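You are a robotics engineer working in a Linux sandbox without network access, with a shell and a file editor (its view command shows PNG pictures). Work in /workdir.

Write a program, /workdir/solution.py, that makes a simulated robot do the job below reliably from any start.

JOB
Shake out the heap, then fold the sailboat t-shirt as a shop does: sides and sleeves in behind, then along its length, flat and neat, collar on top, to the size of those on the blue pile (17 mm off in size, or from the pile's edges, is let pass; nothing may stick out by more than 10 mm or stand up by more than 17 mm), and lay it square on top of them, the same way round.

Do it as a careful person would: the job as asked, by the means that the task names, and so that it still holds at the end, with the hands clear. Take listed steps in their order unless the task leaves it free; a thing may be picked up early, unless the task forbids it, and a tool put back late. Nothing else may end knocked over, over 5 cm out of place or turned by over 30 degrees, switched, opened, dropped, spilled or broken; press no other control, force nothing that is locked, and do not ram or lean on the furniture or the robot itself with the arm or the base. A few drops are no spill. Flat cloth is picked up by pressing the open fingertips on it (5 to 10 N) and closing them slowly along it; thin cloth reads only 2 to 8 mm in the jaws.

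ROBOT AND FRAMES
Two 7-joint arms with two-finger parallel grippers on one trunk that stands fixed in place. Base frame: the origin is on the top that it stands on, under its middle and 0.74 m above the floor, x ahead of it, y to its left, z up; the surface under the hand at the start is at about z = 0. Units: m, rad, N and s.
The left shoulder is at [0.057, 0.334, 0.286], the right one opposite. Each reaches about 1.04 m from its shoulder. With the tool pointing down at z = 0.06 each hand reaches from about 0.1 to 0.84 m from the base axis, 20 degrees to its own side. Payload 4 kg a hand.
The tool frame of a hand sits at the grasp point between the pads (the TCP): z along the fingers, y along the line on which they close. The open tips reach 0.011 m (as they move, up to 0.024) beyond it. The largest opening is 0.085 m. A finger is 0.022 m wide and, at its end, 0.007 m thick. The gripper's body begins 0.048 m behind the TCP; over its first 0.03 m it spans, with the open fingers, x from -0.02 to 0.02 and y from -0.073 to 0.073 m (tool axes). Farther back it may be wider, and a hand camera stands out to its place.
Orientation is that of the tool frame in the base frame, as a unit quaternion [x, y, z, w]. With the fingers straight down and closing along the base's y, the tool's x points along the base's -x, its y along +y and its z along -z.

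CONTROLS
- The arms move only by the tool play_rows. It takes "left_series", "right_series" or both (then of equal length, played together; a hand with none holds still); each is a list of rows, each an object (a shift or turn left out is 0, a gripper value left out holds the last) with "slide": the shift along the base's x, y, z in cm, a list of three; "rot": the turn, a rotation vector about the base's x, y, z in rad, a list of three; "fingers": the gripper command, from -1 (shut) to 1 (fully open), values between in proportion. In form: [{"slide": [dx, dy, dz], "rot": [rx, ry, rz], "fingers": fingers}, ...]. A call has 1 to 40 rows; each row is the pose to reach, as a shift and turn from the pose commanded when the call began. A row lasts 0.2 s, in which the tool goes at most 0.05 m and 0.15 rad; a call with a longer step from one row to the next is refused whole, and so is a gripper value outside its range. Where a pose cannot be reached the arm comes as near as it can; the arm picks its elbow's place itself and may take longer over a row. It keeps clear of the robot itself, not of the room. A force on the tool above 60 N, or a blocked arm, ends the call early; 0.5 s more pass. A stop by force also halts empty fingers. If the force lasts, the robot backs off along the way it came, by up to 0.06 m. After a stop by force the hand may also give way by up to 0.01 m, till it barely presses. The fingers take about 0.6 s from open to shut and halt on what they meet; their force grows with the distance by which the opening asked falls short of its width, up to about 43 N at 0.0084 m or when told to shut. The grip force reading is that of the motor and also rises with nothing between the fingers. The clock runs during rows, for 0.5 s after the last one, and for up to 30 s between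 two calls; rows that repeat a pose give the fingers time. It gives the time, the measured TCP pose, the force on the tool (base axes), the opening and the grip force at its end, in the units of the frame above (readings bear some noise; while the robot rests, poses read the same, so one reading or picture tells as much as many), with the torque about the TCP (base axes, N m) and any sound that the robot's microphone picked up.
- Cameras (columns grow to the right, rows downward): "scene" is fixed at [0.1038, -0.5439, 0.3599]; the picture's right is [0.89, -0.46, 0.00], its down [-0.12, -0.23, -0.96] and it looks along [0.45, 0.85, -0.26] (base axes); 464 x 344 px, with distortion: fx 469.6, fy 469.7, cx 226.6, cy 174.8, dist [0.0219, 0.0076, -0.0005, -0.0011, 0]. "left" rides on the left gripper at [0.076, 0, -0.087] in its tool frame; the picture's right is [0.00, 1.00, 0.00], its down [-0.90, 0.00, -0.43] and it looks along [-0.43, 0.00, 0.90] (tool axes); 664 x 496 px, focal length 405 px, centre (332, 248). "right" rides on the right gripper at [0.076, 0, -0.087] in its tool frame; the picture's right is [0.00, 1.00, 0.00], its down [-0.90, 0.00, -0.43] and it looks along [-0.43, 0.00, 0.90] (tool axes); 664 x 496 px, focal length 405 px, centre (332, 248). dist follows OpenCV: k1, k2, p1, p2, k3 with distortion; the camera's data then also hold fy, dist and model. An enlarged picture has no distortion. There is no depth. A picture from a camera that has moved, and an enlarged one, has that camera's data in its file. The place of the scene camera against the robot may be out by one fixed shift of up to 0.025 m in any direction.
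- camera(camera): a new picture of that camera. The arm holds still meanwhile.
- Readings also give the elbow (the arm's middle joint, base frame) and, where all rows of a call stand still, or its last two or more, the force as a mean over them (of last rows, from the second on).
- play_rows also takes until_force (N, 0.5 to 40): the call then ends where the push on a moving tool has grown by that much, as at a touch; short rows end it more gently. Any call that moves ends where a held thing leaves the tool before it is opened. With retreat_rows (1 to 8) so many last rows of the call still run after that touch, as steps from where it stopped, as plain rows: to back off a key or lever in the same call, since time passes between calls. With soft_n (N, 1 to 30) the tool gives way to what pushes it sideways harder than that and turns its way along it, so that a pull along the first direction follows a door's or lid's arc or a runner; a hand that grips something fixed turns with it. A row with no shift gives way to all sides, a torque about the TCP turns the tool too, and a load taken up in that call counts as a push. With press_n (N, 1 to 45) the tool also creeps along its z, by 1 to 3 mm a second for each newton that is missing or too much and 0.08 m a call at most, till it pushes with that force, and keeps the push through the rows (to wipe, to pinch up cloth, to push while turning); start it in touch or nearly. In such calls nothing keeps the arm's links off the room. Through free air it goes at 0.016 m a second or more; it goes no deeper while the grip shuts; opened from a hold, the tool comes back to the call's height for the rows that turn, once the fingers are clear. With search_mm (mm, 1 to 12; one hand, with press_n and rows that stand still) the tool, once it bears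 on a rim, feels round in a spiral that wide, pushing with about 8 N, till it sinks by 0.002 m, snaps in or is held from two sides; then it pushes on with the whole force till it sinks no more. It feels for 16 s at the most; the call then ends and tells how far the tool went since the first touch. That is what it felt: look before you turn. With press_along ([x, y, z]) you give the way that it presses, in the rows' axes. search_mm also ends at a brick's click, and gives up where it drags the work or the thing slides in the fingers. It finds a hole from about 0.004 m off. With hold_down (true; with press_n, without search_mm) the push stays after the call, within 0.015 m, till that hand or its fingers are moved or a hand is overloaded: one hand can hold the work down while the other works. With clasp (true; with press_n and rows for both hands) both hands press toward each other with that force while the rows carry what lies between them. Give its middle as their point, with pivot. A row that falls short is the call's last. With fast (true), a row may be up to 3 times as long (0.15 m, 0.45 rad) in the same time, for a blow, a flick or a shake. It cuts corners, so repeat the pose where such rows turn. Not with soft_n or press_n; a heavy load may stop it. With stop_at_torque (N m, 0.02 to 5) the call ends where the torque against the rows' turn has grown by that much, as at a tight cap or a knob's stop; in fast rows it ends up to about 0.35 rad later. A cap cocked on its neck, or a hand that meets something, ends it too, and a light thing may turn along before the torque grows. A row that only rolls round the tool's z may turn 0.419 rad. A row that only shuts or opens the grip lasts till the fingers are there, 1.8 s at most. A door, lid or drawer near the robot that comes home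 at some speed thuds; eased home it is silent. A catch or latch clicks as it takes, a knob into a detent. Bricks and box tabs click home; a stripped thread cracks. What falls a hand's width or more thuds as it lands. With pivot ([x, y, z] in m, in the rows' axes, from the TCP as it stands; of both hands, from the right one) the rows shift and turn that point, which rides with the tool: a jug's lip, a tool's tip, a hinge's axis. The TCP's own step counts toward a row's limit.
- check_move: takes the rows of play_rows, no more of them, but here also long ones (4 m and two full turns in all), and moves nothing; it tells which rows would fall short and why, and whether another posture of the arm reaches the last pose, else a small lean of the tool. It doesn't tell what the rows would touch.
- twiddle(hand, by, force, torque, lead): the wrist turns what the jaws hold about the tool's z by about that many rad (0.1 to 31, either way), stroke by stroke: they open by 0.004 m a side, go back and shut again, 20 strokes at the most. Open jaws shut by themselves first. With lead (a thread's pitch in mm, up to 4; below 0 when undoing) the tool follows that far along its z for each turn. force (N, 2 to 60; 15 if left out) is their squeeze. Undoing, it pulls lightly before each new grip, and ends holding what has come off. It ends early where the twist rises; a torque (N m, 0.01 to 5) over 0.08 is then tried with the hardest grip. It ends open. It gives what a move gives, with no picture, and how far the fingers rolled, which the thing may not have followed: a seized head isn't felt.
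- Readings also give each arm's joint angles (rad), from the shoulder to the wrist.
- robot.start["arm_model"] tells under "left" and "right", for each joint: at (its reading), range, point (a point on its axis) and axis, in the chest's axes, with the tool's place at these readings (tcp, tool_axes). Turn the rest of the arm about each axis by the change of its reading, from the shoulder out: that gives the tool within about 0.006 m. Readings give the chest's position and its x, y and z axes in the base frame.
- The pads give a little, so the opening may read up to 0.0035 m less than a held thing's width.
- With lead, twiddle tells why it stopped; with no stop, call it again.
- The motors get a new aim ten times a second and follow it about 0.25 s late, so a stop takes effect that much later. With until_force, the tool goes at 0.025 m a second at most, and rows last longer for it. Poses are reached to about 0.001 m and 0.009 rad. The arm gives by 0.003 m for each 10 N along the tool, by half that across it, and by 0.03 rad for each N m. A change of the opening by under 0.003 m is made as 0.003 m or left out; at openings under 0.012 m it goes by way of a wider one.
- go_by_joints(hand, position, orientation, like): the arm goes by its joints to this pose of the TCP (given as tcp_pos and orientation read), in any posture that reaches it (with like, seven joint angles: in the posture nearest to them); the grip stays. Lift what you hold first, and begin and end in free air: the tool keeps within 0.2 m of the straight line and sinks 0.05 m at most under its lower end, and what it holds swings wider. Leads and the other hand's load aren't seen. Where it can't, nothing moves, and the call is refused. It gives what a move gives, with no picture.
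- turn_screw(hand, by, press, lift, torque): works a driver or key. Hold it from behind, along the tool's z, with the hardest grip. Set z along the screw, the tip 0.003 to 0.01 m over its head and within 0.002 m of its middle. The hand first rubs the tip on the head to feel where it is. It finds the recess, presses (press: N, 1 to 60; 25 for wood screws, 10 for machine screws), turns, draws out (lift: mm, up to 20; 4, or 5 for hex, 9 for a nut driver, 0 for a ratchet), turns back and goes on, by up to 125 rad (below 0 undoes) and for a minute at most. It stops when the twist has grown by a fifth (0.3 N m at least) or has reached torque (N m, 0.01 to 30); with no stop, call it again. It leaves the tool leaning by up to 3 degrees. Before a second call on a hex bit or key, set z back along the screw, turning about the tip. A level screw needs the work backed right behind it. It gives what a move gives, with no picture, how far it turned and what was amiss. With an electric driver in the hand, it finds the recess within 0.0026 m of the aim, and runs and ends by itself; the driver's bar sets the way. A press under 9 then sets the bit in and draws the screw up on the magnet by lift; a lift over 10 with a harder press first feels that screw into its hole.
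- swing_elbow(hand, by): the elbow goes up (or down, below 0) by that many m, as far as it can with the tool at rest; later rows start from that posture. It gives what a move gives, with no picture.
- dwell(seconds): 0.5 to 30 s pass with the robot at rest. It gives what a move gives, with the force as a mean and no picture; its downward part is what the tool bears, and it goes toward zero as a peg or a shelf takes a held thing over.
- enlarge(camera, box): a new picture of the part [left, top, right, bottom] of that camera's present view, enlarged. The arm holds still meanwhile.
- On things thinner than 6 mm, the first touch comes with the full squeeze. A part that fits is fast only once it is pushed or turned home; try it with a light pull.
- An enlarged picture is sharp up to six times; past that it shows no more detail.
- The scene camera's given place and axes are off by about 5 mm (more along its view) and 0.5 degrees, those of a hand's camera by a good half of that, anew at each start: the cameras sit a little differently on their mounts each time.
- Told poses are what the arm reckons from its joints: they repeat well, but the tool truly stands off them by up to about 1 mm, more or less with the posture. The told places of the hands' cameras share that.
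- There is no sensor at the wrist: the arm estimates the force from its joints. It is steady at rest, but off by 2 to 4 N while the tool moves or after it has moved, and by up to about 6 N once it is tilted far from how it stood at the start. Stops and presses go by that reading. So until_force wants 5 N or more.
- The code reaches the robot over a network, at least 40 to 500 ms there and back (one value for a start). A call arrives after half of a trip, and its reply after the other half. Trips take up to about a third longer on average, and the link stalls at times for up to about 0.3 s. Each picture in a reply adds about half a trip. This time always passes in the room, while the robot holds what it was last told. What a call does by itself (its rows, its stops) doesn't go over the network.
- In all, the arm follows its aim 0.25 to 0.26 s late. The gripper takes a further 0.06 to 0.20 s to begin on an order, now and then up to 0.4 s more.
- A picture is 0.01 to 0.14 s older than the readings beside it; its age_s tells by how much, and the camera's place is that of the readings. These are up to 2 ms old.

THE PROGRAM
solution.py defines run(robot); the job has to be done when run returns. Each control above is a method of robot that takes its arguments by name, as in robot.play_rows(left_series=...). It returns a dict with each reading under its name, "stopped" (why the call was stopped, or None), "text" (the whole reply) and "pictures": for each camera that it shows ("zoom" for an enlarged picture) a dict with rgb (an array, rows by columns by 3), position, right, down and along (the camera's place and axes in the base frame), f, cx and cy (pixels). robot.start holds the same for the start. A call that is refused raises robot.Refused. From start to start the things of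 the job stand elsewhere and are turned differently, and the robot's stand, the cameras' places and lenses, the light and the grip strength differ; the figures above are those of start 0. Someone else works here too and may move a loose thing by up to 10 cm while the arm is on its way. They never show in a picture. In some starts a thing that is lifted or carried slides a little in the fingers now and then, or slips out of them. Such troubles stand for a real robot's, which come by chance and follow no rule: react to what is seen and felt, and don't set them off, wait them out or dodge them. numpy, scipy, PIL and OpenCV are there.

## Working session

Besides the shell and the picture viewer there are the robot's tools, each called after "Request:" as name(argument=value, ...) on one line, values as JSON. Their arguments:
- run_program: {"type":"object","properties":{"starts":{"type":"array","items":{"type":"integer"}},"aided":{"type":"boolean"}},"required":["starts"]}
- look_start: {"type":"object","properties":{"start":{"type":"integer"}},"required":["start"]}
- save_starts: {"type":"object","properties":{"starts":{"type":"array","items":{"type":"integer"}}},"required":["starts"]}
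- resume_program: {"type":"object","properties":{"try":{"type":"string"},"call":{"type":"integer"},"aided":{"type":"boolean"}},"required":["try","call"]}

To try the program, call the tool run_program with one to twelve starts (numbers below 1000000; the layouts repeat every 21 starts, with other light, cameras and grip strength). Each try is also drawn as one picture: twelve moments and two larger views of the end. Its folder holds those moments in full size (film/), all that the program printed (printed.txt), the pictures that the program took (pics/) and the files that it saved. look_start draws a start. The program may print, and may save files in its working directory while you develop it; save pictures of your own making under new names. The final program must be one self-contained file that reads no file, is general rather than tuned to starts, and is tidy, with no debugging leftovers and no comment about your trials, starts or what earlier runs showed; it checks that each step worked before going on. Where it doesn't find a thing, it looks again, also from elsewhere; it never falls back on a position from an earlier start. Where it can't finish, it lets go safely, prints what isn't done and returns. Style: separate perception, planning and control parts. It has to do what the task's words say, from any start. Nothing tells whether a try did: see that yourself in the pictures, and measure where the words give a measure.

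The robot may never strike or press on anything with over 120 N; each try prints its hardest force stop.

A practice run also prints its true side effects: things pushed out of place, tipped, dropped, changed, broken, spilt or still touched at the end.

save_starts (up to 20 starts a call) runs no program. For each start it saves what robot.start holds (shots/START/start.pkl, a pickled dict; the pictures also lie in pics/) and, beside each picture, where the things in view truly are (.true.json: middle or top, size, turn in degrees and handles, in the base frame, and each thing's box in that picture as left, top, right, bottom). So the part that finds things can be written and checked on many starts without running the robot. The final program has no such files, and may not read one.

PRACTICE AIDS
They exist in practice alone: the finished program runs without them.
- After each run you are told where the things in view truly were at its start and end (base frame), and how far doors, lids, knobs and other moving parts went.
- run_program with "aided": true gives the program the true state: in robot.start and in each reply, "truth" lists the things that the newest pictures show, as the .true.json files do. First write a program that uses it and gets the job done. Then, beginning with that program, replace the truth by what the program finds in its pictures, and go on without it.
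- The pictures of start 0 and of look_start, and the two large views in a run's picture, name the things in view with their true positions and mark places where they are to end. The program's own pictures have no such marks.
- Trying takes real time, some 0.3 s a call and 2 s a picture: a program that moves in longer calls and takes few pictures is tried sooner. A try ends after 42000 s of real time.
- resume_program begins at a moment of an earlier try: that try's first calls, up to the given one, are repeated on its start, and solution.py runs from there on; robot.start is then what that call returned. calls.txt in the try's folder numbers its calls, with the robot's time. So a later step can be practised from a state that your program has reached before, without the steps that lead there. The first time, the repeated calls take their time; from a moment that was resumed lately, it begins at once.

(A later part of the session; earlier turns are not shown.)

```bash
cd /workdir; cat src/a_base.py src/c_space.py
```

```text
import contextlib
import copy
import itertools
import re

import cv2
import numpy as np
from scipy import ndimage, spatial, stats
from scipy.spatial.transform import Rotation

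HANDS = ("left", "right")
OTHER = {"left": "right", "right": "left"}
UP = np.array([0.0, 0.0, 1.0])


class Failure(Exception):
    """A step did not work; the text says what."""


class Blocked(Failure):
    """The arms cannot make a move."""


class Slipped(Failure):
    """The cloth has left a hand."""


class Misfolded(Failure):
    """The shirt has to be opened again, from the way it now lies."""

    def __init__(self, text, lie):
        super().__init__(text)
        self.lie = lie


def unit(v):
    v = np.asarray(v, float)
    return v / max(np.linalg.norm(v), 1e-9)


def along(angle):
    return np.array([np.cos(angle), np.sin(angle)])


def bearing(v):
    return float(np.arctan2(v[1], v[0]))


def left_of(v):
    return np.array([-v[1], v[0]])


def rotated(v, angle):
    return np.cos(angle) * v + np.sin(angle) * left_of(v)


def wrap(angle):
    return (angle + np.pi) % (2 * np.pi) - np.pi


# ----------------------------------------------------------------------------
# The robot's geometry
#
# A hand's pose is [x, y, z, heading, lean x, lean y]: the place of the shut
# fingertips, the direction in which the hand camera stands out, and the tilt
# (rad) that moves the wrist that way from straight above the tips.
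# ----------------------------------------------------------------------------

SHOULDER = {"left": np.array([0.06, 0.33, 0.286]), "right": np.array([0.06, -0.33, 0.286])}
UPPER_ARM, FOREARM, WRIST_TO_TCP, TCP_TO_TIP = 0.4208, 0.3143, 0.3095, 0.024
FULL_OPENING = 0.085
HANDY_PLACE = np.array([0.45, 0.0])  # where both hands work most freely
CAMERA_PLACE = np.array([0.076, 0.0, -0.087])
CAMERA_AXES = np.array([[0.0, 1.0, 0.0], [-0.903, 0.0, -0.43], [-0.43, 0.0, 0.903]])
# Balls that cover a hand: x, y, z in the tool frame, and radius.
HAND_BALLS = np.array([
    [0, 0, 0.005, 0.022], [0, 0.04, -0.008, 0.016], [0, -0.04, -0.008, 0.016],
    [0, 0.035, -0.05, 0.028], [0, -0.035, -0.05, 0.028],
    [0, 0, -0.10, 0.045], [0.078, 0, -0.095, 0.035], [-0.036, 0, -0.105, 0.027], [0, 0, -0.16, 0.05],
    [0.056, 0.025, -0.156, 0.026], [0.056, -0.025, -0.156, 0.026],
    [0, 0, -0.235, 0.048], [0, 0, -WRIST_TO_TCP, 0.06]])


def pose(xy, z, heading, lean=(0.0, 0.0)):
    return np.array([xy[0], xy[1], z, heading, lean[0], lean[1]], float)


def tool_frames(poses):
    """TCP positions and orientation matrices of an array of poses."""
    poses = np.atleast_2d(poses)
    c, s, zero = np.cos(poses[:, 3]), np.sin(poses[:, 3]), np.zeros(len(poses))
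    upright = np.stack([c, s, zero, s, -c, zero, zero, zero, zero - 1], 1).reshape(-1, 3, 3)
    axes = Rotation.from_rotvec(np.stack([-poses[:, 5], poses[:, 4], zero], 1)).as_matrix() @ upright
    return poses[:, :3] - TCP_TO_TIP * axes[:, :, 2], axes


def pose_of(tcp, axes, near_heading):
    """The pose of a tool frame, with the heading unwound to lie near the one given."""
    back = -axes[:, 2]
    lean = unit(back[:2]) * np.arccos(np.clip(back[2], -1, 1))
    x_axis = Rotation.from_rotvec([lean[1], -lean[0], 0]).apply(axes[:, 0])
    heading = near_heading + wrap(bearing(x_axis) - near_heading)
    return np.r_[tcp + TCP_TO_TIP * axes[:, 2], heading, lean]


class Postures:
    """An arm's elbow-up postures at an array of poses."""

    def __init__(self, hand, poses):
        poses = np.atleast_2d(poses)
        self.hand, shoulder = hand, SHOULDER[hand]
        self.tcp, self.axes = tool_frames(poses)
        self.wrist = self.tcp - WRIST_TO_TCP * self.axes[:, :, 2]
        reach = self.wrist - shoulder
        span = np.linalg.norm(reach, axis=1)
        self.azimuth = np.arctan2(reach[:, 1], reach[:, 0])
        out = np.stack([np.cos(self.azimuth), np.sin(self.azimuth), 0 * span], 1)
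        spread = np.arccos(np.clip((UPPER_ARM ** 2 + span ** 2 - FOREARM ** 2) / (2 * UPPER_ARM * span), -1, 1))
        self.pitch = np.arccos(reach[:, 2] / span) - spread
        self.bend = np.arccos(np.clip((span ** 2 - UPPER_ARM ** 2 - FOREARM ** 2) / (2 * UPPER_ARM * FOREARM), -1, 1))
        self.elbow = shoulder + UPPER_ARM * (np.sin(self.pitch)[:, None] * out + np.cos(self.pitch)[:, None] * UP)
        slope = (self.pitch + self.bend)[:, None]
        across = np.cross(UP, out)
        forearm = np.stack([np.cos(slope) * out - np.sin(slope) * UP, across,
                            np.sin(slope) * out + np.cos(slope) * UP], 1)
        local = forearm @ self.axes
        self.twist = np.arctan2(local[:, 1, 2], local[:, 0, 2])
        self.flex = np.arccos(np.clip(local[:, 2, 2], -1, 1))
        plain_roll = poses[:, 3] - self.azimuth
        self.roll = plain_roll + wrap(np.arctan2(local[:, 2, 1], local[:, 2, 0]) - plain_roll)
        # Room left to the nearest limit, in metres; a radian counts as 0.2 m.
        self.slack = np.min([span - 0.25, 0.724 - span, 0.2 * (2.0 - self.flex), 0.2 * (self.flex - 0.2),
                             0.2 * (2.85 - np.abs(self.roll)), 0.2 * (2.4 - np.abs(self.azimuth)),
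                             0.2 * (2.0 - np.abs(self.twist)), 0.1 * (self.pitch - 0.1)], axis=0)

    def joints(self):
        """Joint angles of the first posture."""
        side = -1 if self.hand == "left" else 1
        return [float(a[0]) for a in (side * self.azimuth, self.pitch, 0 * self.pitch, self.bend,
                                      -side * self.twist, self.flex, side * self.roll)]

    def balls(self):
        """Centres (pose, ball, xyz) and radii of balls that cover the hand, then the arm."""
        hand = self.tcp[:, None] + np.einsum("nij,kj->nki", self.axes, HAND_BALLS[:, :3])
        shoulder = SHOULDER[self.hand]
        arm = [self.wrist + t * (self.elbow - self.wrist) for t in (0.25, 0.5, 0.75, 1.0)]
        arm += [shoulder + t * (self.elbow - shoulder) for t in (0.75, 0.5, 0.25)]
        return np.concatenate([hand, np.stack(arm, 1)], 1), np.r_[HAND_BALLS[:, 3], [0.055] * len(arm)]


# ----------------------------------------------------------------------------
# Planning: free space, ways through it, and places to look from
#
# A path is an array of poses; a move is a dict of equally long paths by hand.
# ----------------------------------------------------------------------------

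POSTS = np.array([[0.06, 0.33, 0.055, 0.34], [0.06, -0.33, 0.055, 0.34], [-0.01, 0.0, 0.05, 0.9]])  # x, y, radius, top
UNSEEN_WALLS = np.array([[1.0, 0.0, 0.53], [0.0, 1.0, 0.52], [0.0, -1.0, 0.52]])  # allowed for until the table is known
MARGIN, SITE_MARGIN, EXTRA_MARGIN = 0.012, 0.02, 0.023
ARM_ROOM = 0.03  # between a working arm and a waiting one
EXTRA_LEANS = np.array([np.zeros(2)] + [r * along(a) for r in (0.2, 0.4, 0.6, 0.85) for a in np.arange(8) * np.pi / 4])
BASELINE = 0.11
SIGHT_TILT = 0.26  # from the fingers to the middle of what the hand camera sees past them


def raised(poses, dz):
    return poses + np.array([0, 0, dz, 0, 0, 0])


def turned(poses, angle):
    return poses + np.array([0, 0, 0, angle, 0, 0])


def in_steps(move, step, turn):
    """The move cut into rows no longer than step (m) and turn (rad), and each row's place along the old paths."""
    counts = 1
    for path in move.values():
        change = np.diff(path, axis=0)
        angles = np.abs(change[:, 3]) + np.linalg.norm(change[:, 4:], axis=1)
        lengths = np.linalg.norm(change[:, :3], axis=1) + TCP_TO_TIP * np.linalg.norm(change[:, 4:], axis=1)
        counts = np.maximum(counts, np.ceil(np.maximum(lengths / step, angles / turn)).astype(int))
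    places = np.concatenate([k + np.arange(1, n + 1) / n for k, n in enumerate(counts)])
    knots = np.arange(len(counts) + 1)
    return {hand: np.column_stack([np.interp(places, knots, column) for column in np.transpose(path)])
            for hand, path in move.items()}, places


def arm_gap(one, other):
    """The room between two arms' balls, pose by pose."""
    (a, a_radii), (b, b_radii) = one, other
    return (np.linalg.norm(a[:, :, None] - b[:, None], axis=-1) - a_radii[:, None] - b_radii).min((1, 2))


def crossing(move):
    """How far the right hand gets to the left of the left one."""
    return np.max(move["right"][:, 1] - move["left"][:, 1]) if len(move) == 2 else 0.0


def shortage(room):
    """The cost of having next to no room."""
    return 1500 * max(0.0, 0.003 - room)


class Space:
    """Tells how much room the arms have among the table, the walls, the pile and the robot itself."""

    def __init__(self):
        self.table = None
        self.pile = None
        self.margin = MARGIN
        self.side_lean = 0.6

    def but(self, **changes):
        """A copy with another pile, margin, or limit to how far a pinching hand leans sideways."""
        other = copy.copy(self)
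        vars(other).update(changes)
        return other

    def from_walls(self, xy):
        walls = self.table.walls if self.table else UNSEEN_WALLS
        return np.min(walls[:, 2] - xy[..., :2] @ walls[:, :2].T, axis=-1, initial=1.0)

    def room(self, hand, poses):
        """Room to spare at each pose (negative where it won't do), and the arm's balls."""
        arm = Postures(hand, poses)
        centres, radii = arm.balls()
        n = len(HAND_BALLS)
        beside = np.linalg.norm(centres[:, :n, None, :2] - POSTS[:, :2], axis=-1) - POSTS[:, 2]
        posts = np.maximum(beside, centres[:, :n, None, 2] - POSTS[:, 3]).min(-1) - radii[:n]
        walls = self.from_walls(centres) - radii
        room = [arm.slack, posts.min(1), (centres[:, 3:n, 2] - radii[3:n]).min(1) + 0.01,
                walls[:, :n].min(1) + 0.005, walls[:, n + 2:].min(1) - 0.06]
        if self.table is not None:
            room.append(self.table.inside(centres[:, :n]).min(1) + 0.08)
        if self.pile is not None:
            apart = np.maximum(self.pile.distance(centres[:, 1:n]) - 0.01, centres[:, 1:n, 2] - self.pile.height)
            room.append((apart - radii[1:n]).min(1) + 0.01)
        return np.min(room, axis=0), (centres, radii)

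    def is_risky(self, move):
        """Whether a hand on its path would surely touch a wall, or the arms could get entangled."""
        balls = (Postures(hand, path).balls() for hand, path in move.items())
        return (any((self.from_walls(centres) - radii)[:, :len(HAND_BALLS)].min() < -0.018 for centres, radii in balls)
                or crossing(move) > 0.22)

    def pair_room(self, pairs):
        """Room to spare with both hands at each pair of poses."""
        (left, left_balls), (right, right_balls) = (self.room(hand, pairs[:, k]) for k, hand in enumerate(HANDS))
        return np.min([left, right, arm_gap(left_balls, right_balls)], axis=0)

    def leaned(self, hand, path, beside=None):
        """The path leant as little as gives the arm room (beside another arm's balls): cost, path, room, balls."""
        count, kinds = len(path), len(EXTRA_LEANS)
        extra = np.tile(EXTRA_LEANS, (count, 1, 1))
        extra[0] = np.outer(np.linspace(-1, 1, kinds), self.side_lean * along(path[0, 3]))  # both fingertips have to touch
        options = path[:, None] + np.pad(extra, ((0, 0), (0, 0), (4, 0)))
        room, (centres, radii) = self.room(hand, options.reshape(-1, 6))
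        if beside is not None:
            room = np.minimum(room, arm_gap((centres, radii), (np.repeat(beside[0], kinds, 0), beside[1])))
        room = room.reshape(count, kinds)
        low = np.clip(1.3 - path[:, 2:3] / 0.15, 0.2, 1.0)
        cost = 300 * np.clip(self.margin - room, 0, None) + 2 * low * (extra ** 2).sum(-1)
        total, back = cost[0], []
        for k in range(1, count):
            ways = total[:, None] + 2 * ((extra[k - 1][:, None] - extra[k]) ** 2).sum(-1)
            back.append(ways.argmin(0))
            total = ways.min(0) + cost[k]
        picks = [int(total.argmin())]
        for step in back[::-1]:
            picks.insert(0, step[picks[0]])
        chosen = np.arange(count), picks
        return total.min(), options[chosen], room[chosen].min(), (centres.reshape(count, kinds, -1, 3)[chosen], radii)

    def ways_round(self, hand, path):
        """The path with the gripper put round either way (it grips alike after a half turn), leant to fit."""
        roll = Postures(hand, path).roll
        middle = np.round(-(roll.max() + roll.min()) / 2 / np.pi)
        options = []
        for halves in (middle - 1, middle, middle + 1):
            farthest = np.abs(roll + halves * np.pi).max()
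            if farthest < 3.7 or halves == middle:
                plain = turned(path, halves * np.pi)
                cost, *rest = self.leaned(hand, plain)
                options.append((cost + 0.05 * farthest, *rest, plain))
        return options

    def fit(self, paths, wanted=1, limit=np.inf, known=None):
        """The best ways to give one or two paths to the hands: cost, move, and which path each hand takes.

        Pairs that cannot cost less than limit are left out; known keeps the work on single paths between calls.
        """
        known = {} if known is None else known

        def ways(hand, path):
            key = hand, path.tobytes(), self.side_lean
            known[key] = known.get(key) or self.ways_round(hand, path)
            return known[key]

        if len(paths) == 1:
            found = [(cost + shortage(min(room, self.aside(hand, path)[1] - ARM_ROOM)), {hand: path}, {hand: 0})
                     for hand in HANDS for cost, path, room, _, _ in ways(hand, paths[0])]
            return sorted(found, key=lambda item: item[0])[:wanted]
        pairs = [(pair[0][0] + pair[1][0] + shortage(min(pair[0][2], pair[1][2])), pair, order) for order in ((0, 1), (1, 0))
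                 for pair in itertools.product(*(ways(hand, paths[k]) for hand, k in zip(HANDS, order)))]
        found = []
        for least, pair, order in sorted(pairs, key=lambda item: item[0]):
            if least >= (found[wanted - 1][0] if len(found) >= wanted else limit):
                break
            fits = [option[:4] for option in pair]
            if arm_gap(fits[0][3], fits[1][3]).min() < self.margin:
                for k in (0, 1, 0):
                    fits[k] = self.leaned(HANDS[k], pair[k][4], fits[1 - k][3])
            move = {hand: fitted[1] for hand, fitted in zip(HANDS, fits)}
            rows, _ = in_steps({hand: np.vstack([path[0], path]) for hand, path in move.items()}, 0.04, 0.2)
            room = self.pair_room(np.stack([rows[hand] for hand in HANDS], 1)).min()
            cost = fits[0][0] + fits[1][0] + shortage(room) + np.interp(crossing(move), (0.03, 0.14, 0.5), (0, 3, 90))
            found = sorted(found + [(cost, move, dict(zip(HANDS, order)))], key=lambda item: item[0])
        return found[:wanted]

    def parks(self, hand):
        """Poses in which a hand waits, the one farthest from the other arm first."""
        side = 1 if hand == "left" else -1
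        poses = np.array([pose(SHOULDER[hand][:2] + reach * along(side * a), z, side * a) for z in (0.17, 0.34)
                          for a in (0.6, 0.2, -0.2, -0.45, -0.7, -1.0) for reach in (0.41, 0.34, 0.54)])
        room = self.room(hand, poses)[0]
        return poses[room >= min(0.01, room.max())]

    def aside(self, busy, path, *preferred):
        """Where the other hand waits while one follows a path, and the room that this leaves between the arms."""
        options = np.array([*preferred, *self.parks(OTHER[busy])])
        (waiting, radii), (working, _) = Postures(OTHER[busy], options).balls(), Postures(busy, path).balls()
        gaps = arm_gap((waiting, radii), (working.reshape(1, -1, 3), np.tile(radii, len(path))))
        best = np.argmax(np.minimum(gaps, 0.08))
        return options[best], gaps[best]

    def way(self, start, goal, margin, seed):
        """A list of pairs of poses by which both empty hands get from one pair to another, or None.

        Where the straight way is blocked, trees of free ways are grown from both ends until they meet.
        """
        ends = np.array([start, goal])
        tightness = self.pair_room(ends) - 0.004

        def distance(a, b):
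            return np.abs((a - b) * [1, 1, 1, 0.15, 0.25, 0.25]).max((-1, -2))

        def advance(a, b):
            rows = np.linspace(a, b, int(distance(a, b) / 0.02) + 2)
            needed = np.minimum(tightness + 0.05 * distance(rows[:, None], ends), margin).min(1)
            blocked = np.flatnonzero(self.pair_room(rows) < needed)
            return rows[max(blocked[0] - 2, 0)] if len(blocked) else b

        def grow(tree, target):
            branch = tree[int(np.argmin(distance(np.array([branch[-1] for branch in tree]), target)))]
            tree.append(branch + [advance(branch[-1], target)])
            return tree[-1]

        random = np.random.default_rng(seed)
        trees, target = ([[start]], [[goal]]), goal
        for attempt in range(1500):
            first = grow(trees[attempt % 2], target)
            second = grow(trees[1 - attempt % 2], first[-1])
            if second[-1] is first[-1]:
                break
            target = start + random.random((2, 1)).round() * (goal - start)
            moved = random.random((2, 1)) < 0.7
            target = target + moved * random.normal(0, [0.15, 0.15, 0.12, 0.7, 0.25, 0.25], (2, 6))
            target[:, 2] = np.maximum(target[:, 2], ends[:, :, 2].min())
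        else:
            return None
        route = (first + second[-2::-1])[::-1 if attempt % 2 else 1]
        for _ in range(2):
            route = [p for a, b in zip(route, route[1:]) for p in np.linspace(a, b, 4)[:-1]] + route[-1:]
            short, k = route[:1], 0
            while k < len(route) - 1:
                k = next((n for n in range(len(route) - 1, k + 1, -1) if advance(route[k], route[n]) is route[n]), k + 1)
                short.append(route[k])
            route = short
        return route

    def step_aside(self, poses, hand):
        """A pose a short way beside a hand's, from which its camera gets a second view."""
        options = [{**poses, hand: poses[hand] + np.r_[BASELINE * along(poses[hand][3] + angle), 0, 0, 0, 0]}
                   for angle in (np.pi / 2, -np.pi / 2, 0.0, np.pi)]
        room = self.pair_room(np.array([[option[name] for name in HANDS] for option in options]))
        return options[np.argmax(room.clip(max=0.02))][hand]

    def lookouts(self, hand, points, now, height):
        """Poses from which the hand's camera sees the points, best first, with the camera's places."""
        target = (points.min(0) + points.max(0)) / 2
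        offsets = [np.zeros(2)] + [r * along(a) for r in (0.1, 0.2, 0.3, 0.42) for a in np.arange(8) * np.pi / 4]
        grid = np.array([[*(target[:2] + offset), height + rise, heading] for offset in offsets
                         for rise in (0.0, 0.06, 0.12, 0.18) for heading in np.arange(-6, 6) * np.pi / 6])
        place = grid[:, :3]
        aim = target - place
        slant = np.arctan2(np.linalg.norm(aim[:, :2], axis=1), -aim[:, 2])
        lean = -SIGHT_TILT * along(grid[:, 3]).T - aim[:, :2] * (slant / (np.linalg.norm(aim[:, :2], axis=1) + 1e-9))[:, None]
        poses = np.column_stack([grid, lean])
        tcp, axes = tool_frames(poses)
        poses[:, :3] += place - (tcp + axes @ CAMERA_PLACE)
        poses[:, 3] -= 2 * np.pi * np.round(Postures(hand, poses).roll / (2 * np.pi))
        room, (centres, radii) = self.room(hand, poses)
        rays = (points[None] - place[:, None]) @ axes @ CAMERA_AXES.T
        x, y = rays[..., 0] / rays[..., 2], rays[..., 1] / rays[..., 2]
        missed = 1 - ((np.abs(x) < 0.76) & (y > -0.57) & clear_of_fingers(x * 1.05, y + 0.02)).mean(1)
        cost = (10 * missed + (missed > 0) + slant + 1.5 * (place[:, 2] - height) + 0.04 * np.abs(poses[:, 3] - now[3])
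                + 0.1 * np.linalg.norm(poses[:, 4:], axis=1) - 0.5 * place[:, 1] * SHOULDER[hand][1] - 5 * room.clip(max=0.03))
        order = [k for k in np.argsort(cost) if room[k] > 0.012]
        return [(cost[k], poses[k], place[k], (centres[k:k + 1], radii)) for k in order]

    def viewpoints(self, points, now, height, pair):
        """Poses for both hands to look at the points, and the hands that look (two, apart, if pair), best first."""
        def hides(place, balls):
            centres, radii = balls[0][0], balls[1]
            rays = points - place
            share = np.clip((centres - place) @ rays.T / (rays ** 2).sum(1), 0, 1)
            distance = np.linalg.norm(place + share[..., None] * rays - centres[:, None], axis=-1)
            return (distance < radii[:, None] + 0.015).any()

        lookouts = {hand: self.lookouts(hand, points, now[hand], height) for hand in HANDS}
        ranked = sorted(((item, hand) for hand in HANDS for item in lookouts[hand][:40]), key=lambda e: e[0][0])
        for (_, first, place, balls), hand in ranked:
            other = OTHER[hand]
            if pair:
                for _, second, there, its_balls in lookouts[other][:250]:
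                    if (np.linalg.norm(there[:2] - place[:2]) > 0.19 and arm_gap(balls, its_balls)[0] > 0.06
                            and not hides(place, its_balls) and not hides(there, balls)):
                        return {hand: first, other: second}, [hand, other]
            else:
                for rest in (now[other], *self.parks(other)):
                    its_balls = Postures(other, rest).balls()
                    if rest[2] > 0.15 and arm_gap(balls, its_balls)[0] > 0.14 and not hides(place, its_balls):
                        return {hand: first, other: rest}, [hand]
        raise Failure("no place to look from was found")
```

```bash
cd /workdir; cat src/b_perception.py
```

```text
# ----------------------------------------------------------------------------
# Perception
#
# Pictures are redrawn as maps seen from straight above, and colours are read
# as log ratios against the table's wood, which takes out light and colour cast.
# ----------------------------------------------------------------------------

CELL = 0.002
MAP_ORIGIN = np.array([-0.06, -0.76])
MAP_SIZE = (540, 760)
BLUE_GREY, BLUE_CLOTH, BLUE_DEEP = 0.27, 0.68, 0.97
RELIEF_BIAS, ROUNDED_EDGE, SHADED_RIM = 0.003, 0.011, 0.006
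SHIRT_WIDTH, SHIRT_LENGTH = 0.32, 0.44


def to_cell(xy):
    return (np.asarray(xy)[..., :2] - MAP_ORIGIN) / CELL


def to_world(cell):
    return np.asarray(cell) * CELL + MAP_ORIGIN


def disc(radius):
    n = 2 * int(round(radius / CELL)) + 1
    return cv2.getStructuringElement(cv2.MORPH_ELLIPSE, (n, n))


def opened(mask, radius):
    return cv2.morphologyEx(mask.astype(np.uint8), cv2.MORPH_OPEN, disc(radius)) > 0


def closed(mask, radius):
    return cv2.morphologyEx(mask.astype(np.uint8), cv2.MORPH_CLOSE, disc(radius)) > 0


def grown(mask, radius):
    return cv2.dilate(mask.astype(np.uint8), disc(radius)) > 0


def largest_part(mask):
    count, labels, sizes, _ = cv2.connectedComponentsWithStats(mask.astype(np.uint8), connectivity=4)
    if count < 2:
        return np.zeros(mask.shape, bool)
    return labels == 1 + np.argmax(sizes[1:, cv2.CC_STAT_AREA])


def polygon_mask(points):
    mask = np.zeros(MAP_SIZE[::-1], np.uint8)
    cv2.fillPoly(mask, [np.round(to_cell(points) * 16).astype(np.int32)], 1, shift=4)
    return mask > 0


def area_of(mask):
    return mask.sum() * CELL ** 2


def points_of(mask):
    return to_world(np.argwhere(mask)[:, ::-1])


def outline_of(mask):
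    """The outer border of a mask, counterclockwise."""
    contours, _ = cv2.findContours(mask.astype(np.uint8), cv2.RETR_EXTERNAL, cv2.CHAIN_APPROX_NONE)
    contour = max(contours, key=cv2.contourArea)
    return to_world(contour[::1 if cv2.contourArea(contour, True) > 0 else -1, 0])


def read_map(values, xy):
    """A map's values at points, interpolated."""
    cell = to_cell(xy)
    return ndimage.map_coordinates(values.astype(np.float32, copy=False), [cell[..., 1], cell[..., 0]], order=1)


def clear_of_fingers(x, y):
    """Whether a hand camera's ray (right and down, per unit depth) passes the open fingers."""
    return (y < 0.16) | ((np.abs(x) < 0.28) & (y < 0.55))


class View:
    """A hand camera's picture: blueness, greenness and brightness against the table."""

    def __init__(self, picture):
        self.f, self.centre = picture["f"], np.array([picture["cx"], picture["cy"]])
        self.place = np.array(picture["position"], float)
        self.axes = np.array([picture["right"], picture["down"], picture["along"]], float)
        self.lens = np.array([[self.f, 0, self.centre[0]], [0, picture.get("fy", self.f), self.centre[1]], [0, 0, 1]])
        rgb = np.asarray(picture["rgb"], np.float32)
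        if picture.get("dist") is not None:
            rgb = cv2.undistort(rgb, self.lens, np.array(picture["dist"], float))
        red, green, blue = cv2.split(np.log(cv2.GaussianBlur(rgb, (0, 0), 0.8) + 1))
        rows, columns = np.indices(red.shape)
        free = clear_of_fingers((columns - self.centre[0]) / self.f, (rows - self.centre[1]) / self.f)
        self.layers = np.dstack([blue - red, green - 0.6 * red - 0.4 * blue, green, free]).astype(np.float32)
        weave = (red + green + blue - cv2.GaussianBlur(red + green + blue, (0, 0), 5)) / 3
        self.weave = free * weave / np.sqrt(cv2.GaussianBlur(weave ** 2, (0, 0), 5) + 2e-5)

    def wood_colour(self):
        """The colour of the table between the arms, or None if too little of it shows."""
        blue, green, bright, seen = self.from_above()
        near = seen & polygon_mask(np.array([[0.07, -0.25], [0.33, -0.25], [0.33, 0.25], [0.07, 0.25]]))
        if area_of(near) < 0.02:
            return None
        near &= blue < np.percentile(blue[near], 10) + 0.15
        return np.array([np.median(layer[near]) for layer in (blue, green, bright)], np.float32)

    def balance(self, wood):
        self.layers[:, :, :3] -= wood
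        return self

    def redrawn(self, layers, origin, cell, size, height):
        plane = np.column_stack([[cell, 0, 0], [0, cell, 0], np.r_[origin, height] - self.place])
        return cv2.warpPerspective(layers, self.lens @ self.axes @ plane, size, flags=cv2.INTER_LINEAR | cv2.WARP_INVERSE_MAP)

    def from_above(self, height=0.0):
        """Maps of blueness, greenness, brightness and what is in view, for a level plane."""
        step = self.f * CELL / (self.place[2] - height)
        layers = cv2.GaussianBlur(self.layers, (0, 0), 0.35 * step) if step > 1.8 else self.layers
        blue, green, bright, seen = cv2.split(self.redrawn(layers, MAP_ORIGIN, CELL, MAP_SIZE, height))
        return blue, green, bright, seen > 0.99

    def cast(self, xy, height, onto=0.0):
        """Where points at a height appear in the map of another plane."""
        return self.place[:2] + (xy - self.place[:2]) * (self.place[2] - onto) / (self.place[2] - height)


class Table:
    """The table top: its edges, and which of them have a wall behind."""

    def __init__(self, views):
        votes = {kind: np.zeros(MAP_SIZE[::-1], np.int16) for kind in ("wood", "cloth", "grey", "other")}
        for view in views:
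            blue, green, _, seen = view.from_above()
            wood = (blue < BLUE_GREY) & (cv2.GaussianBlur(green, (0, 0), 2) > -0.028)
            grey = (blue >= BLUE_GREY) & (blue < BLUE_CLOTH)
            cloth = blue >= BLUE_CLOTH
            for kind, mask in (("wood", wood), ("cloth", cloth), ("grey", grey), ("other", ~(wood | grey | cloth))):
                votes[kind] += mask & seen
        wood = opened(votes["wood"] > votes["other"], 0.012)
        top = largest_part(wood | grown(opened(votes["cloth"] > 0, 0.012), 0.01)) & wood
        if area_of(top) < 0.1:
            raise Failure("the table was not found")
        hull = cv2.convexHull(to_cell(outline_of(closed(top, 0.03) | top)).astype(np.float32))
        hull = cv2.convexHull(np.vstack([hull[:, 0], to_cell(points_of(top)[::50])]).astype(np.float32))
        self.corners = to_world(cv2.approxPolyDP(hull, 0.006 / CELL, True)[:, 0].astype(float))
        self.mask = polygon_mask(self.corners)
        edges, walls = [], []
        for a, b in zip(self.corners, np.roll(self.corners, -1, 0)):
            outward = -left_of(unit(b - a))
            edges.append(np.r_[outward, outward @ a])
            beyond = np.linspace(a, b, 40) + 0.04 * outward
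            grey, other = (read_map(votes[kind], beyond).sum() for kind in ("grey", "other"))
            if np.linalg.norm(b - a) > 0.3 and outward[0] > -0.5 and grey > 2 * other + 15:
                walls.append(edges[-1])
        self.edges, self.walls = np.array(edges), np.array(walls).reshape(-1, 3)

    def inside(self, xy):
        """Distance of points from the nearest edge, negative off the table."""
        return np.min(self.edges[:, 2] - xy[..., :2] @ self.edges[:, :2].T, axis=-1)


class Box:
    """A rectangle in the plane with a collar end: x runs across it and y towards the collar."""

    def __init__(self, centre, angle, width, length, height=0.0):
        self.centre, self.angle = np.asarray(centre, float), angle
        self.width, self.length, self.height = width, length, height
        self.up = along(angle)
        self.right = -left_of(self.up)

    def at(self, x, y):
        return self.centre + np.multiply.outer(x, self.right) + np.multiply.outer(y, self.up)

    def local(self, xy):
        d = np.asarray(xy)[..., :2] - self.centre
        return np.stack([d @ self.right, d @ self.up], -1)

    def shifted(self, shift):
        return Box(self.centre + shift, self.angle, self.width, self.length, self.height)

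    def corners(self, margin=0.0):
        x, y = self.width / 2 + margin, self.length / 2 + margin
        return self.at(np.array([x, -x, -x, x]), np.array([y, y, -y, -y]))

    def distance(self, xy):
        """Distance of points from the rectangle, negative within it."""
        d = np.abs(self.local(xy)) - [self.width / 2, self.length / 2]
        return np.linalg.norm(np.maximum(d, 0), axis=-1) + np.minimum(d.max(-1), 0)


def fit_box(mask, near_angle):
    """The rectangle round a folded shirt, with its axis midway between the two long sides."""
    border, angle = outline_of(mask), near_angle
    for _ in range(3):
        box = Box(border.mean(0), angle, 0, 0)
        x, y = box.local(border).T
        middle = np.abs(y - (y.max() + y.min()) / 2) < 0.33 * np.ptp(y)
        slopes = [np.polyfit(y[middle & side], x[middle & side], 1)[0] for side in (x < 0, x > 0)]
        angle -= np.arctan(np.mean(slopes))
    box = Box(box.centre, angle, 0, 0)
    local = box.local(border)
    low, high = local.min(0) - CELL / 2, local.max(0) + CELL / 2
    return Box(box.at(*(low + high) / 2), angle, *(high - low))


def relief(views, places):
    """The surface's height at places, from where the weave matches in two views; NaN where it does not."""
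    origin, cell, heights = places.min(0) - 0.01, 0.001, np.arange(0.0, 0.11, 0.001)
    columns, rows = np.round((places - origin) / cell).astype(int).T
    size = (int(columns.max()) + 10, int(rows.max()) + 10)
    matches = []
    for height in heights:
        a, b = (view.redrawn(view.weave, origin, cell, size, height) for view in views)
        ab, aa, bb = (cv2.GaussianBlur(product, (0, 0), 4)[rows, columns] for product in (a * b, a * a, b * b))
        matches.append(ab / np.sqrt(aa * bb + 1e-3))
    best, found = np.max(matches, axis=0), heights[np.argmax(matches, axis=0)]
    rival = np.where(np.abs(heights[:, None] - found) > 0.008, matches, 0.0).max(0)
    return np.where((best > 0.6) & (best > rival + 0.12), found, np.nan)


def pile_top(view, height):
    """The pale shirt on top of the pile, and whether all of it is in view."""
    blue, _, bright, seen = view.from_above(height)
    pale = seen & (blue > BLUE_CLOTH) & (blue < BLUE_DEEP)
    core = largest_part(opened(pale, 0.012))
    if area_of(core) < 0.008:
        return core, False
    edge = seen & (blue > 0.45) & (blue < BLUE_DEEP) & (bright > np.median(bright[core]) - 0.4)
    top = ndimage.binary_fill_holes(largest_part(opened(edge & grown(core, 0.012), 0.004)))
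    return top, bool(seen[grown(top, 0.006)].all())


def fit_pile(views):
    """The pile as a Box, from two views of it from above; None if they do not show it whole."""
    top, whole = pile_top(views[0], 0.03)
    if not whole or area_of(top) < 0.02:
        return None
    heights = relief(views, points_of(~grown(~top, 0.025))[::7])
    if np.isfinite(heights).mean() < 0.2:
        return None
    height = float(np.nanmedian(heights)) + RELIEF_BIAS
    top, _ = pile_top(views[0], height - ROUNDED_EDGE)
    _, sides, degrees = cv2.minAreaRect(to_cell(outline_of(top)).astype(np.float32))
    box = fit_box(top, np.radians(degrees + (90 if sides[0] < sides[1] else 0)))
    y = box.local(points_of(top))[:, 1]
    collar_ahead = np.sum(y > box.length / 2 - 0.02) < np.sum(y < 0.02 - box.length / 2)
    return Box(box.centre, wrap(box.angle + (0 if collar_ahead else np.pi)),
               box.width + SHADED_RIM, box.length + SHADED_RIM, height)


class Cloth:
    """The shirt as one view shows it: its silhouette on a level plane, and its print."""

    def __init__(self, view, table, pile, height=0.004):
        self.height = height
        self.blue, green, self.bright, seen = view.from_above(height)
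        behind_pile = np.zeros_like(seen)
        if height < pile.height:
            rim = pile.corners(0.019)
            shadow = np.vstack([view.cast(rim, z, height) for z in (0.0, pile.height)])
            behind_pile = polygon_mask(cv2.convexHull(shadow.astype(np.float32))[:, 0])
        self.seen = seen.copy()
        seen &= grown(table.mask, 0.05)
        deep = seen & (self.blue > BLUE_DEEP)
        core = opened(deep & ~behind_pile, 0.008) | opened(deep, 0.024)
        level = np.median(self.bright[core]) if core.any() else 0.0
        over_pile = opened(deep & (self.bright > level - 0.45), 0.006)
        plain = seen & (self.blue > 0.6) & ~behind_pile | over_pile & behind_pile if height < pile.height else deep
        vivid = seen & ((green < -0.15) | ((self.blue < -0.4) & (green > 0.08)))
        body = opened(plain | vivid & grown(core, 0.04), 0.002) & (grown(core, 0.04) | behind_pile)
        body = largest_part(opened(closed(body, 0.006), 0.003))
        self.mask = ndimage.binary_fill_holes(body)
        self.print = opened(self.mask & vivid, 0.002)
        self.area = area_of(self.mask)
        self.found = self.area > 0.008
        self.face_up = area_of(self.print) > 0.0004
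        self.whole = False
        if self.found:
            self.whole = bool(self.seen[grown(self.mask, 0.006)].all())
            self.outline = outline_of(self.mask)
            self.centre = points_of(self.mask).mean(0)

    def edge(self, start, direction, farthest=0.4):
        """How far the cloth reaches from a point on it in a direction."""
        steps = np.arange(0, farthest, 0.001)
        off = np.flatnonzero(read_map(self.mask, start + steps[:, None] * direction) < 0.5)
        return steps[off[0]] if len(off) else farthest

    def inside_edge(self, start, direction, inset):
        """The point that lies inset from the cloth's edge, on the way from start in a direction."""
        return start + (self.edge(start, direction) - inset) * direction

    def reaches(self, frame, side, heights):
        """How far the cloth reaches from a frame's middle line to one side, at heights along it."""
        return np.array([self.edge(frame.at(0.0, y), side * frame.right) for y in heights])

    def lies_like(self, other):
        return (self.mask & other.mask).sum() > 0.85 * (self.mask | other.mask).sum()

    def changes(self, view, place):
        """Round a place: the share of the cloth that a close view no longer shows, and of the bare top now covered."""
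        blue, _, _, seen = view.from_above(self.height)
        near = seen & polygon_mask(place + 0.04 * along(np.arange(12) * np.pi / 6).T)
        cloth, bare = near & ~grown(~self.mask, 0.006), near & ~grown(self.mask, 0.006)
        return (blue[cloth] < 0.6).sum() / (cloth.sum() + 10), (blue[bare] > BLUE_DEEP).sum() / (bare.sum() + 10)


def footprint(cloths):
    """What lies on the table in all views, without the parts that only stand in the way of one."""
    mask = np.ones(MAP_SIZE[::-1], bool)
    for cloth in cloths:
        mask &= cloth.mask | ~cloth.seen
    return largest_part(opened(mask & np.any([cloth.mask for cloth in cloths], axis=0), 0.004))


def far_ends(mask):
    """The two points of a shape that lie farthest apart."""
    border = outline_of(mask)
    distances = np.linalg.norm(border[:, None] - border, axis=-1)
    return border[list(np.unravel_index(np.argmax(distances), distances.shape))]


def spot_near(mask, point, inset):
    """The middle of the cloth around a point of its border, moved to lie inset from that point."""
    cloth = points_of(mask)
    middle = cloth[np.linalg.norm(cloth - point, axis=1) < 0.05].mean(0)
    return point + inset * unit(middle - point)


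def corner_of(cloth, direction, inset):
    """The point of the cloth that lies farthest in a direction, moved inwards by inset."""
    reach = cloth.outline @ unit(direction)
    return cloth.outline[reach > reach.max() - 0.002].mean(0) - inset * unit(direction)


def rear_corners(cloth, way):
    """The corners of the cloth's rear edge, seen along a way; of a strip that runs that way, those of a long side."""
    across = left_of(way)
    if np.ptp(cloth.outline @ across) < 0.75 * SHIRT_WIDTH < 0.7 * np.ptp(cloth.outline @ way):
        way, across = across * np.sign(across @ (cloth.centre - HANDY_PLACE)), way
    return [corner_of(cloth, side * across - way, 0.0) for side in (1, -1)]


def find_hem(cloth):
    """A straight edge as wide as the shirt, with square corners: those corners and the way from it into the cloth."""
    found = []
    for angle in np.radians(np.arange(0, 360, 10)):
        up = along(angle)
        right, left = (corner_of(cloth, side * left_of(up) - up, 0.0) for side in (-1, 1))
        width = np.linalg.norm(right - left)
        frame = Box((right + left) / 2, bearing(left_of(right - left)), 0, 0)
        if abs(wrap(frame.angle - angle)) > 0.15 or not SHIRT_WIDTH - 0.06 < width < SHIRT_WIDTH + 0.03:
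            continue
        hem = [cloth.edge(frame.at(x, 0.05), -frame.up) - 0.05 for x in np.linspace(-0.11, 0.11, 9)]
        sides = np.array([cloth.reaches(frame, side, (0.04, 0.07, 0.1)) for side in (1, -1)]) - width / 2
        found.append((np.abs(hem).mean() + 0.5 * np.abs(sides).mean(), frame))
    misfit, frame = min(found, key=lambda item: item[0], default=(1.0, None))
    if misfit > 0.031:
        return None
    return [corner_of(cloth, side * frame.right - frame.up, 0.008) for side in (1, -1)], frame.up


def fit_body(cloth, near_angle, straight=0.19):
    """A shirt that lies flat, as a Box from hem to collar; its sides are straight up to that far from the hem."""
    angle = near_angle
    for _ in range(4):
        frame = Box(cloth.centre, angle, 0, 0)
        x, y = frame.local(cloth.outline).T
        hem = np.median(y[(np.abs(x) < 0.07) & (y < 0)])
        heights = hem + np.linspace(0.03, straight, 17)
        right, left = (cloth.reaches(frame, side, heights) for side in (1, -1))
        angle -= np.arctan(stats.theilslopes((right - left) / 2, heights)[0])
    middle = np.median(right - left) / 2
    top = y[np.abs(x - middle) < 0.08].max()
    return Box(frame.at(middle, (hem + top) / 2), frame.angle, np.median(right + left), top - hem + CELL)


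def moved_body(body, before, after):
    """Where the body is once the shirt has been drawn along, from the cloth as it was seen before and after."""
    old, new = (fit_body(cloth, body.angle) for cloth in (before, after))
    return Box(new.at(*old.local(body.centre)), body.angle + new.angle - old.angle, body.width, body.length)


def lies_flat(cloth, body):
    """Whether the silhouette is that of the whole body, with the collar in the middle."""
    tops = [cloth.edge(body.at(x, 0.0), body.up) - body.length / 2 for x in (-0.11, 0.11)]
    chest = [cloth.reaches(body, side, (0.0, 0.06, 0.12)).min() for side in (1, -1)]
    return (abs(body.width - SHIRT_WIDTH) < 0.02 and abs(body.length - SHIRT_LENGTH) < 0.022
            and min(tops) > -0.06 and abs(tops[0] - tops[1]) < 0.022 and min(chest) > 0.14)


def side_edge(cloth, body, side, half):
    """Of a folded side: its least reach, and the point that sticks out most beyond half or its own line, and how far."""
    heights = np.linspace(-0.19, 0.15, 18)
    reaches = cloth.reaches(body, side, heights)
    slope, offset = stats.theilslopes(reaches, heights, method="joint")[:2]
    x, y = body.local(cloth.outline).T
    excess = side * x - np.minimum(half, offset + slope * y)
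    return reaches.min(), cloth.outline[excess.argmax()], excess.max()


class Stack:
    """The shirt on the pile, from two views: how far its edges lie beyond the pile's, and how high its parts stand."""

    def __init__(self, views, table, pile):
        cloths = [Cloth(view, table, pile, pile.height + 0.017) for view in views]
        self.cloth = cloths[0]
        if not self.cloth.found:
            raise Failure("the shirt was not seen on the pile")
        outlines = [pile.local(cloth.outline).T for cloth in cloths if cloth is self.cloth or cloth.whole]
        extents = np.mean([[x.max(), -x.min(), y.max(), -y.min()] for x, y in outlines], axis=0)
        self.overhang = extents - np.repeat([pile.width, pile.length], 2) / 2
        self.places = points_of(~grown(~self.cloth.mask, 0.008))[::3]
        heights = relief(views, self.places)
        self.places, heights = self.places[np.isfinite(heights)], heights[np.isfinite(heights)]
        near = spatial.cKDTree(self.places).query(self.places, 12)[1]
        self.top = np.median(heights)
        self.rise = np.median(heights[near], axis=1) - self.top

    def bumps(self, least):
        """The highest place that rises by more than least, and the next one a hand's width from it."""
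        high = self.places[np.argsort(-self.rise)[:np.sum(self.rise > least)]]
        return [*high[:1], *high[np.linalg.norm(high - high[:1], axis=1) > 0.11][:1]]

    def lies_off(self, limit):
        """Whether an edge is off by more than a limit, and would be better with the shirt laid anew."""
        return np.abs(self.overhang).max() > limit and np.abs(np.diff(self.overhang.reshape(2, 2))).max() > 0.014

    def faults(self, limit):
        """What is amiss by more than a limit, in words."""
        size = self.overhang.reshape(2, 2).sum(1)
        checks = {"the print is not on top": not self.cloth.face_up,
                  "it is not the size of the pile": np.abs(size).max() > limit,
                  "it is not square on the pile": np.abs(self.overhang).max() > limit,
                  "a part of it stands up": self.rise.max() > limit}
        return [fault for fault, found in checks.items() if found]
```

```bash
cd /workdir/dev; cat exp12.py; echo ------; cat variants.py; echo ------; cat t16.py; echo -----; cat sum.sh; cat t46.py; cat ed.py
```

```text
from xp import *
import sol
class X(Job):
    def see(s,*a,**k):
        o=Job.see(s,*a,**k); c=o[0]; print('SEEN',s.r.n,c.whole,round(c.area,4),c.face_up); return o
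    def find_pile(s,*a):
        Job.find_pile(s,*a); p=s.space.pile
        print('PILE',s.r.n,p.centre,round(p.angle,3),*np.round([p.width,p.length,p.height],4))
        if not os.path.exists('table.pkl') and s.mock is None: pickle.dump((s.table,s.arms.wood),open('table.pkl','wb'))
    def approach(s,steps):
        o=Job.approach(s,steps); st,move,grips,_=o
        print('PLAN',s.r.n,round(st.drawback,1),{h:(p[0],p[-2],round(np.abs(p[:,4:]).max(),2)) for h,p in move.items()}); return o
    def has_moved(s,grips):
        o=Job.has_moved(s,grips)
        if o: print('MOVED')
        return o
    def perform(s,steps):
        o=Job.perform(s,steps); print('DID',bool(o),s.r.n,time.strftime('%X')); return o
    def open_out(s,lie):
        print('OPEN',lie.way,lie.ground); return Job.open_out(s,lie)
    def spread(s,o):
        print('SITE',s.site.centre,s.site.angle); b=Job.spread(s,o); print('BODY',s.site.local(b.centre),wrap(b.angle-s.site.angle),b.width,b.length); s.body=b; return b
    def slide(s,b,side):
        o=Job.slide(s,b,side); print('SLID',side,b.local(o.centre),round(o.angle-b.angle,3),s.cloth.reaches(o,side,np.linspace(-0.19,0.15,7))); s.body=o; return o
    def fold_sides(s,b):
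        o=Job.fold_sides(s,b); b=s.body; print('STRIP',b.local(o.centre),wrap(o.angle-b.angle),o.width,o.length,[s.cloth.reaches(b,q,np.linspace(-0.19,0.15,7)) for q in(1,-1)]); return o
    def fold_length(s,st):
        try: return Job.fold_length(s,st)
        finally:
            o=fit_box(s.cloth.mask,st.angle); print('PACKET',st.local(o.centre),wrap(o.angle-st.angle),o.width,o.length)
    def make_room(s,heap):
        t=time.time(); Job.make_room(s,heap); print('ROOM',len(s.way_back),s.home.local(s.space.pile.centre),'heap',len(heap),round(time.time()-t))
    def push_pile(s,goal):
        print('PUSH',s.r.n,s.home.local(s.space.pile.centre),s.home.local(goal)); Job.push_pile(s,goal)
    def find_stack(s):
        Job.find_stack(s); print('FOUND',s.r.n,s.home.local(s.space.pile.centre),round(wrap(s.space.pile.angle-s.home.angle),3))
    def inspect(s):
        o=Job.inspect(s); print('STACK',s.r.n,o.overhang,round(o.top,3),round(o.rise.max(),3),o.faults(0.017)); s.r.camera(camera='scene'); return o
def spy(name,show):
    f=getattr(sol,name)
    def g(*a): o=f(*a); show(o,*a); return o
    setattr(sol,name,g)
def run(robot,mock=None):
    if mock is None: sys.stdout=open('log.txt','w',buffering=1)
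    n=mock if mock is not None else int(os.getcwd().split('start')[-1])
    import variants; v=variants.V.get(n,{}); print('V',n,v,time.strftime('%X'))
    r=logger.Logged(robot); r._shirt={}
    for k,x in v.items():
        if k.isupper(): assert hasattr(sol,k); setattr(sol,k,x)
    X.r=r; X.v=v; X.mock=mock; sol.Job=X
    spy('lies_flat',lambda o,c,b:print('FLAT',o,round(b.width,3),round(b.length,3),np.array([c.edge(b.at(x,0.0),b.up)-b.length/2 for x in(-0.11,0.11)]),[c.reaches(b,q,(0.0,0.06,0.12)) for q in(1,-1)]))
    spy('tucks',lambda o,c,tip,e,out:print('TUCK',tip,e))
    spy('second_fold_line',lambda o,*a:print('LINE',o))
    spy('slide_distance',lambda o,*a:print('SLIDE',o))
    spy('side_edge',lambda o,c,b,side,h:print('EDGE',side,round(o[0],3),round(o[2],3),c.reaches(b,side,np.linspace(-0.19,0.15,7))))
    hold=Arms.pinch
    grip=lambda a,hs:' '.join(f"{a.jaws(h)*1000:.1f}/{a.reply[h+'_gripper_force']:.0f}" for h in hs)
    def pinch(a,g,*o): ok=hold(a,g,*o); print('JAWS',grip(a,g)); return ok
    Arms.pinch=pinch
    rel=Arms.release
    def release(a,*x): print('HELD',grip(a,HANDS)); rel(a,*x)
    Arms.release=release
    variants.patch(sol,X,v)
    try: sol.run(r)
    except variants.Enough: print('ENOUGH')
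    print('done',time.strftime('%X'))
------
import numpy as np,re
class Enough(Exception): pass
V={469:dict(),              # L7
   473:dict(drag=0.04),     # L11
   474:dict(drag=0.07),     # L12
   480:dict(),              # L18
   479:dict(drag=0.04),     # L17
   465:dict(drag=0.07),     # L3
   470:dict(drag=0.04),     # L8
   475:dict(),              # L13
   495:dict(drag=0.04),     # L12
   501:dict(drag=0.07),     # L18
   463:dict(),              # L1
   468:dict(drag=0.07)}     # L6
def patch(sol,X,v):
    sol.FOLD_TRIES=1
    if v.get('drag'):
        def way_down(far):
            z=np.linspace(sol.PACKET_HANG,sol.PACKET_RELEASE,7); return far-(z-z[-1])*(1+v['drag']/(z[0]-z[-1])),z
        sol.way_down=way_down
    state={}
    def snap(a):
        c=a.robot.start['pictures']['scene']; p=np.r_[(a.pose['left'][:2]+a.pose['right'][:2])/2,0.5*a.pose['left'][2]+0.02]-c['position']
        u=np.array([p@c['right'],p@c['down']])/(p@c['along'])*c['f']+[c['cx'],c['cy']]; u=np.clip(u,[120,90],[343,253])
        a.robot.enlarge(camera='scene',box=[int(u[0]-120),int(u[1]-89),int(u[0]+120),int(u[1]+89)]); print('SNAP')
    carry=sol.Arms.carry
    def filmed(a,move,pace,shake=None):
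        if not state.get('film') or len(move.get('left',()))!=15: return carry(a,move,pace,shake)
        for lo,hi in ((0,9),(8,12),(11,15)):
            ok=carry(a,{h:p[lo:hi] for h,p in move.items()},pace); snap(a)
        return ok
    sol.Arms.carry=filmed
    keep=X.stack
    def stack(job,packet):
        state['film']=X.mock is None
        keep(job,packet)
    X.stack=stack
    ins=X.inspect
    def inspect(job): ins(job); raise Enough
    X.inspect=inspect
------
import sys,io,contextlib,traceback,mock,importlib,sol,tables,time,numpy as np
from sol import *
exp=importlib.import_module(sys.argv[1])
def clipx(P,lo,hi): return np.c_[P[:,0].clip(lo,hi),P[:,1]]
SH=mirrored(np.array([[0.161,0],[0.158,0.25],[0.2,0.25],[0.232,0.32],[0.19,0.365],[0.125,0.398],[0.052,0.437]]))
JOB=[None]; init=Job.__init__
def spy(s,r): JOB[0]=s; init(s,r)
Job.__init__=spy
keep=sol.shaken_lie
def cso(step):
    o=keep(step); JOB[0].area=Box(o.outline.mean(0),bearing(o.way),0,0); m.polys=[(JOB[0].area.at(*np.array([[0.155,-0.12],[0.16,0.02],[0.21,0.1],[0.05,0.16],[-0.05,0.16],[-0.21,0.1],[-0.16,0.02],[-0.155,-0.12]]).T),(65,110,150),0.004)]; return o
sol.shaken_lie=cso
pp=Job.push_pile
def push_pile(job,goal):
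    old=job.space.pile.centre; pp(job,goal); d=job.space.pile.centre-old; m.pile=dict(m.pile,centre=[*(np.array(m.pile['centre'][:2])+d),0.031])
    if len(m.polys[0])>2 and m.polys[0][2]>0.05: m.polys=[(p[0]+d,*p[1:]) for p in m.polys]
Job.push_pile=push_pile
sol.relief=lambda views,places:np.full(len(places),0.039 if len(places)>0 else 0)
sol.easier_side=lambda *a:-1; sol.slide_distance=lambda *a:0.0
def hook():
    n=[0]
    def h(s,w0):
        if any(w0[h]<0.001 and s.w[h]>0.01 for h in HANDS):
            job=JOB[0]; i=min(n[0],5); n[0]+=1
            strip=clipx(SH,-0.092,0.092); pk=np.c_[strip[:,0],strip[:,1].clip(0.214,1)]
            put=lambda P:on_shirt(job.site,*P.T)
            P=[SH,put(SH),put(clipx(SH,-0.09,1)),put(strip),put(pk),job.space.pile.corners()][i]
            s.polys=[(P,(65,110,150),0.054 if i==5 else 0.004)]+([(job.space.pile.corners(-0.06) if i==5 else put(np.array([[.03,.05],[.03,.1],[-.03,.1],[-.03,.05]])),(200,60,60),0.055 if i==5 else 0.016)] if i>=5 else [])
    return h
s=int(sys.argv[2]); m=mock.Mock(s%21,tables.load(s%21),True); m.hook=hook()
c=np.array(m.shirt['own_corners'])[:,:2]; u=unit(c[2]-c[3]); mid=(c[2]+c[3])/2
m.polys=[(np.array([c[2]+0.012*u,mid+0.09*left_of(u)-0.02*u,c[3]-0.022*u,mid-0.09*left_of(u)-0.02*u]),(65,110,150))]
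buf=io.StringIO(); t=time.time()
try:
    with contextlib.redirect_stdout(buf): exp.run(m,s)
except Exception: print(traceback.format_exc()[-700:])
L=buf.getvalue().split('\n')
print(s,'t',round(m.t),'worst',round(m.worst,3),'cpu',round(time.time()-t,1),*[l[:90] for l in L if l.startswith(('ROOM','SITE','Not','The','Start'))],'db',*[l.split()[2] for l in L if l.startswith('PLAN')],'mock',buf.getvalue().count('MOCK'),flush=True)
open(f'/tmp/mock{s}.txt','w').write(buf.getvalue())
-----
b=$1; shift
for s in "$@"; do f=/workdir/runs/${b}_start$s/log.txt; echo "== $s L$((s%21)) $(grep -h '^Not done\|Error' $f | cut -c1-170 | head -2 | tr '\n' ' ')"; grep -h "^DID\|^JAWS\|^FLAT" $f | sed 's/^DID \(.\)[a-z]* \([0-9]*\).*/\1\2 |/; s/^FLAT \(.\).*/flat=\1/; s/^JAWS//; s/\/[0-9]*//g' | tr '\n' ' '; echo; grep -h "^PACKET\|^STACK" $f | sed -E 's/([0-9]\.[0-9]{3})[0-9]+/\1/g; s/ \[.it.*//' | cut -c1-80 | tr '\n' ' '; echo; done
import sys
from runview import *
np.set_printoptions(precision=0,suppress=True,linewidth=200)
for d in sorted(sum((glob.glob(f'/workdir/runs/{b}_start*') for b in sys.argv[1:]),[])):
    try: r=Run(os.path.basename(d))
    except Exception as e: print(d,e); continue
    nd=[l for l in r.L if l.startswith('Not done')]
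    st=[nums(e[2].split('[\'')[0])[1:7] for e in r.g('STACK')]
    pk=nums(r.g('PACKET')[0][2]) if r.g('PACKET') else None
    sp=nums(r.g('STRIP')[0][2])[:5] if r.g('STRIP') else None
    f=lambda v:' '.join('%3.0f'%(1000*x) for x in v)
    print(r.name[1:3],r.start,'L%-2d'%(r.start%21),'strip',f(sp[3:5]) if sp else '-','pk',f([pk[0],pk[2],pk[3],pk[4]]) if pk else '-','| st',f(st[0][:4]+st[0][5:]) if st else '-','|',len(st),f(st[-1][:4]+st[-1][5:]) if len(st)>1 else '',nd[0][10:50] if nd else '', 'AGAIN' if any(l.startswith('Starting') for l in r.L) else '')
def sub(name,*pairs):
    p=f'/workdir/src/{name}.py'; s=open(p).read()
    for a,b in zip(pairs[::2],pairs[1::2]):
        assert s.count(a)==1,(name,s.count(a),a[:80]); s=s.replace(a,b)
    open(p,'w').write(s)
```

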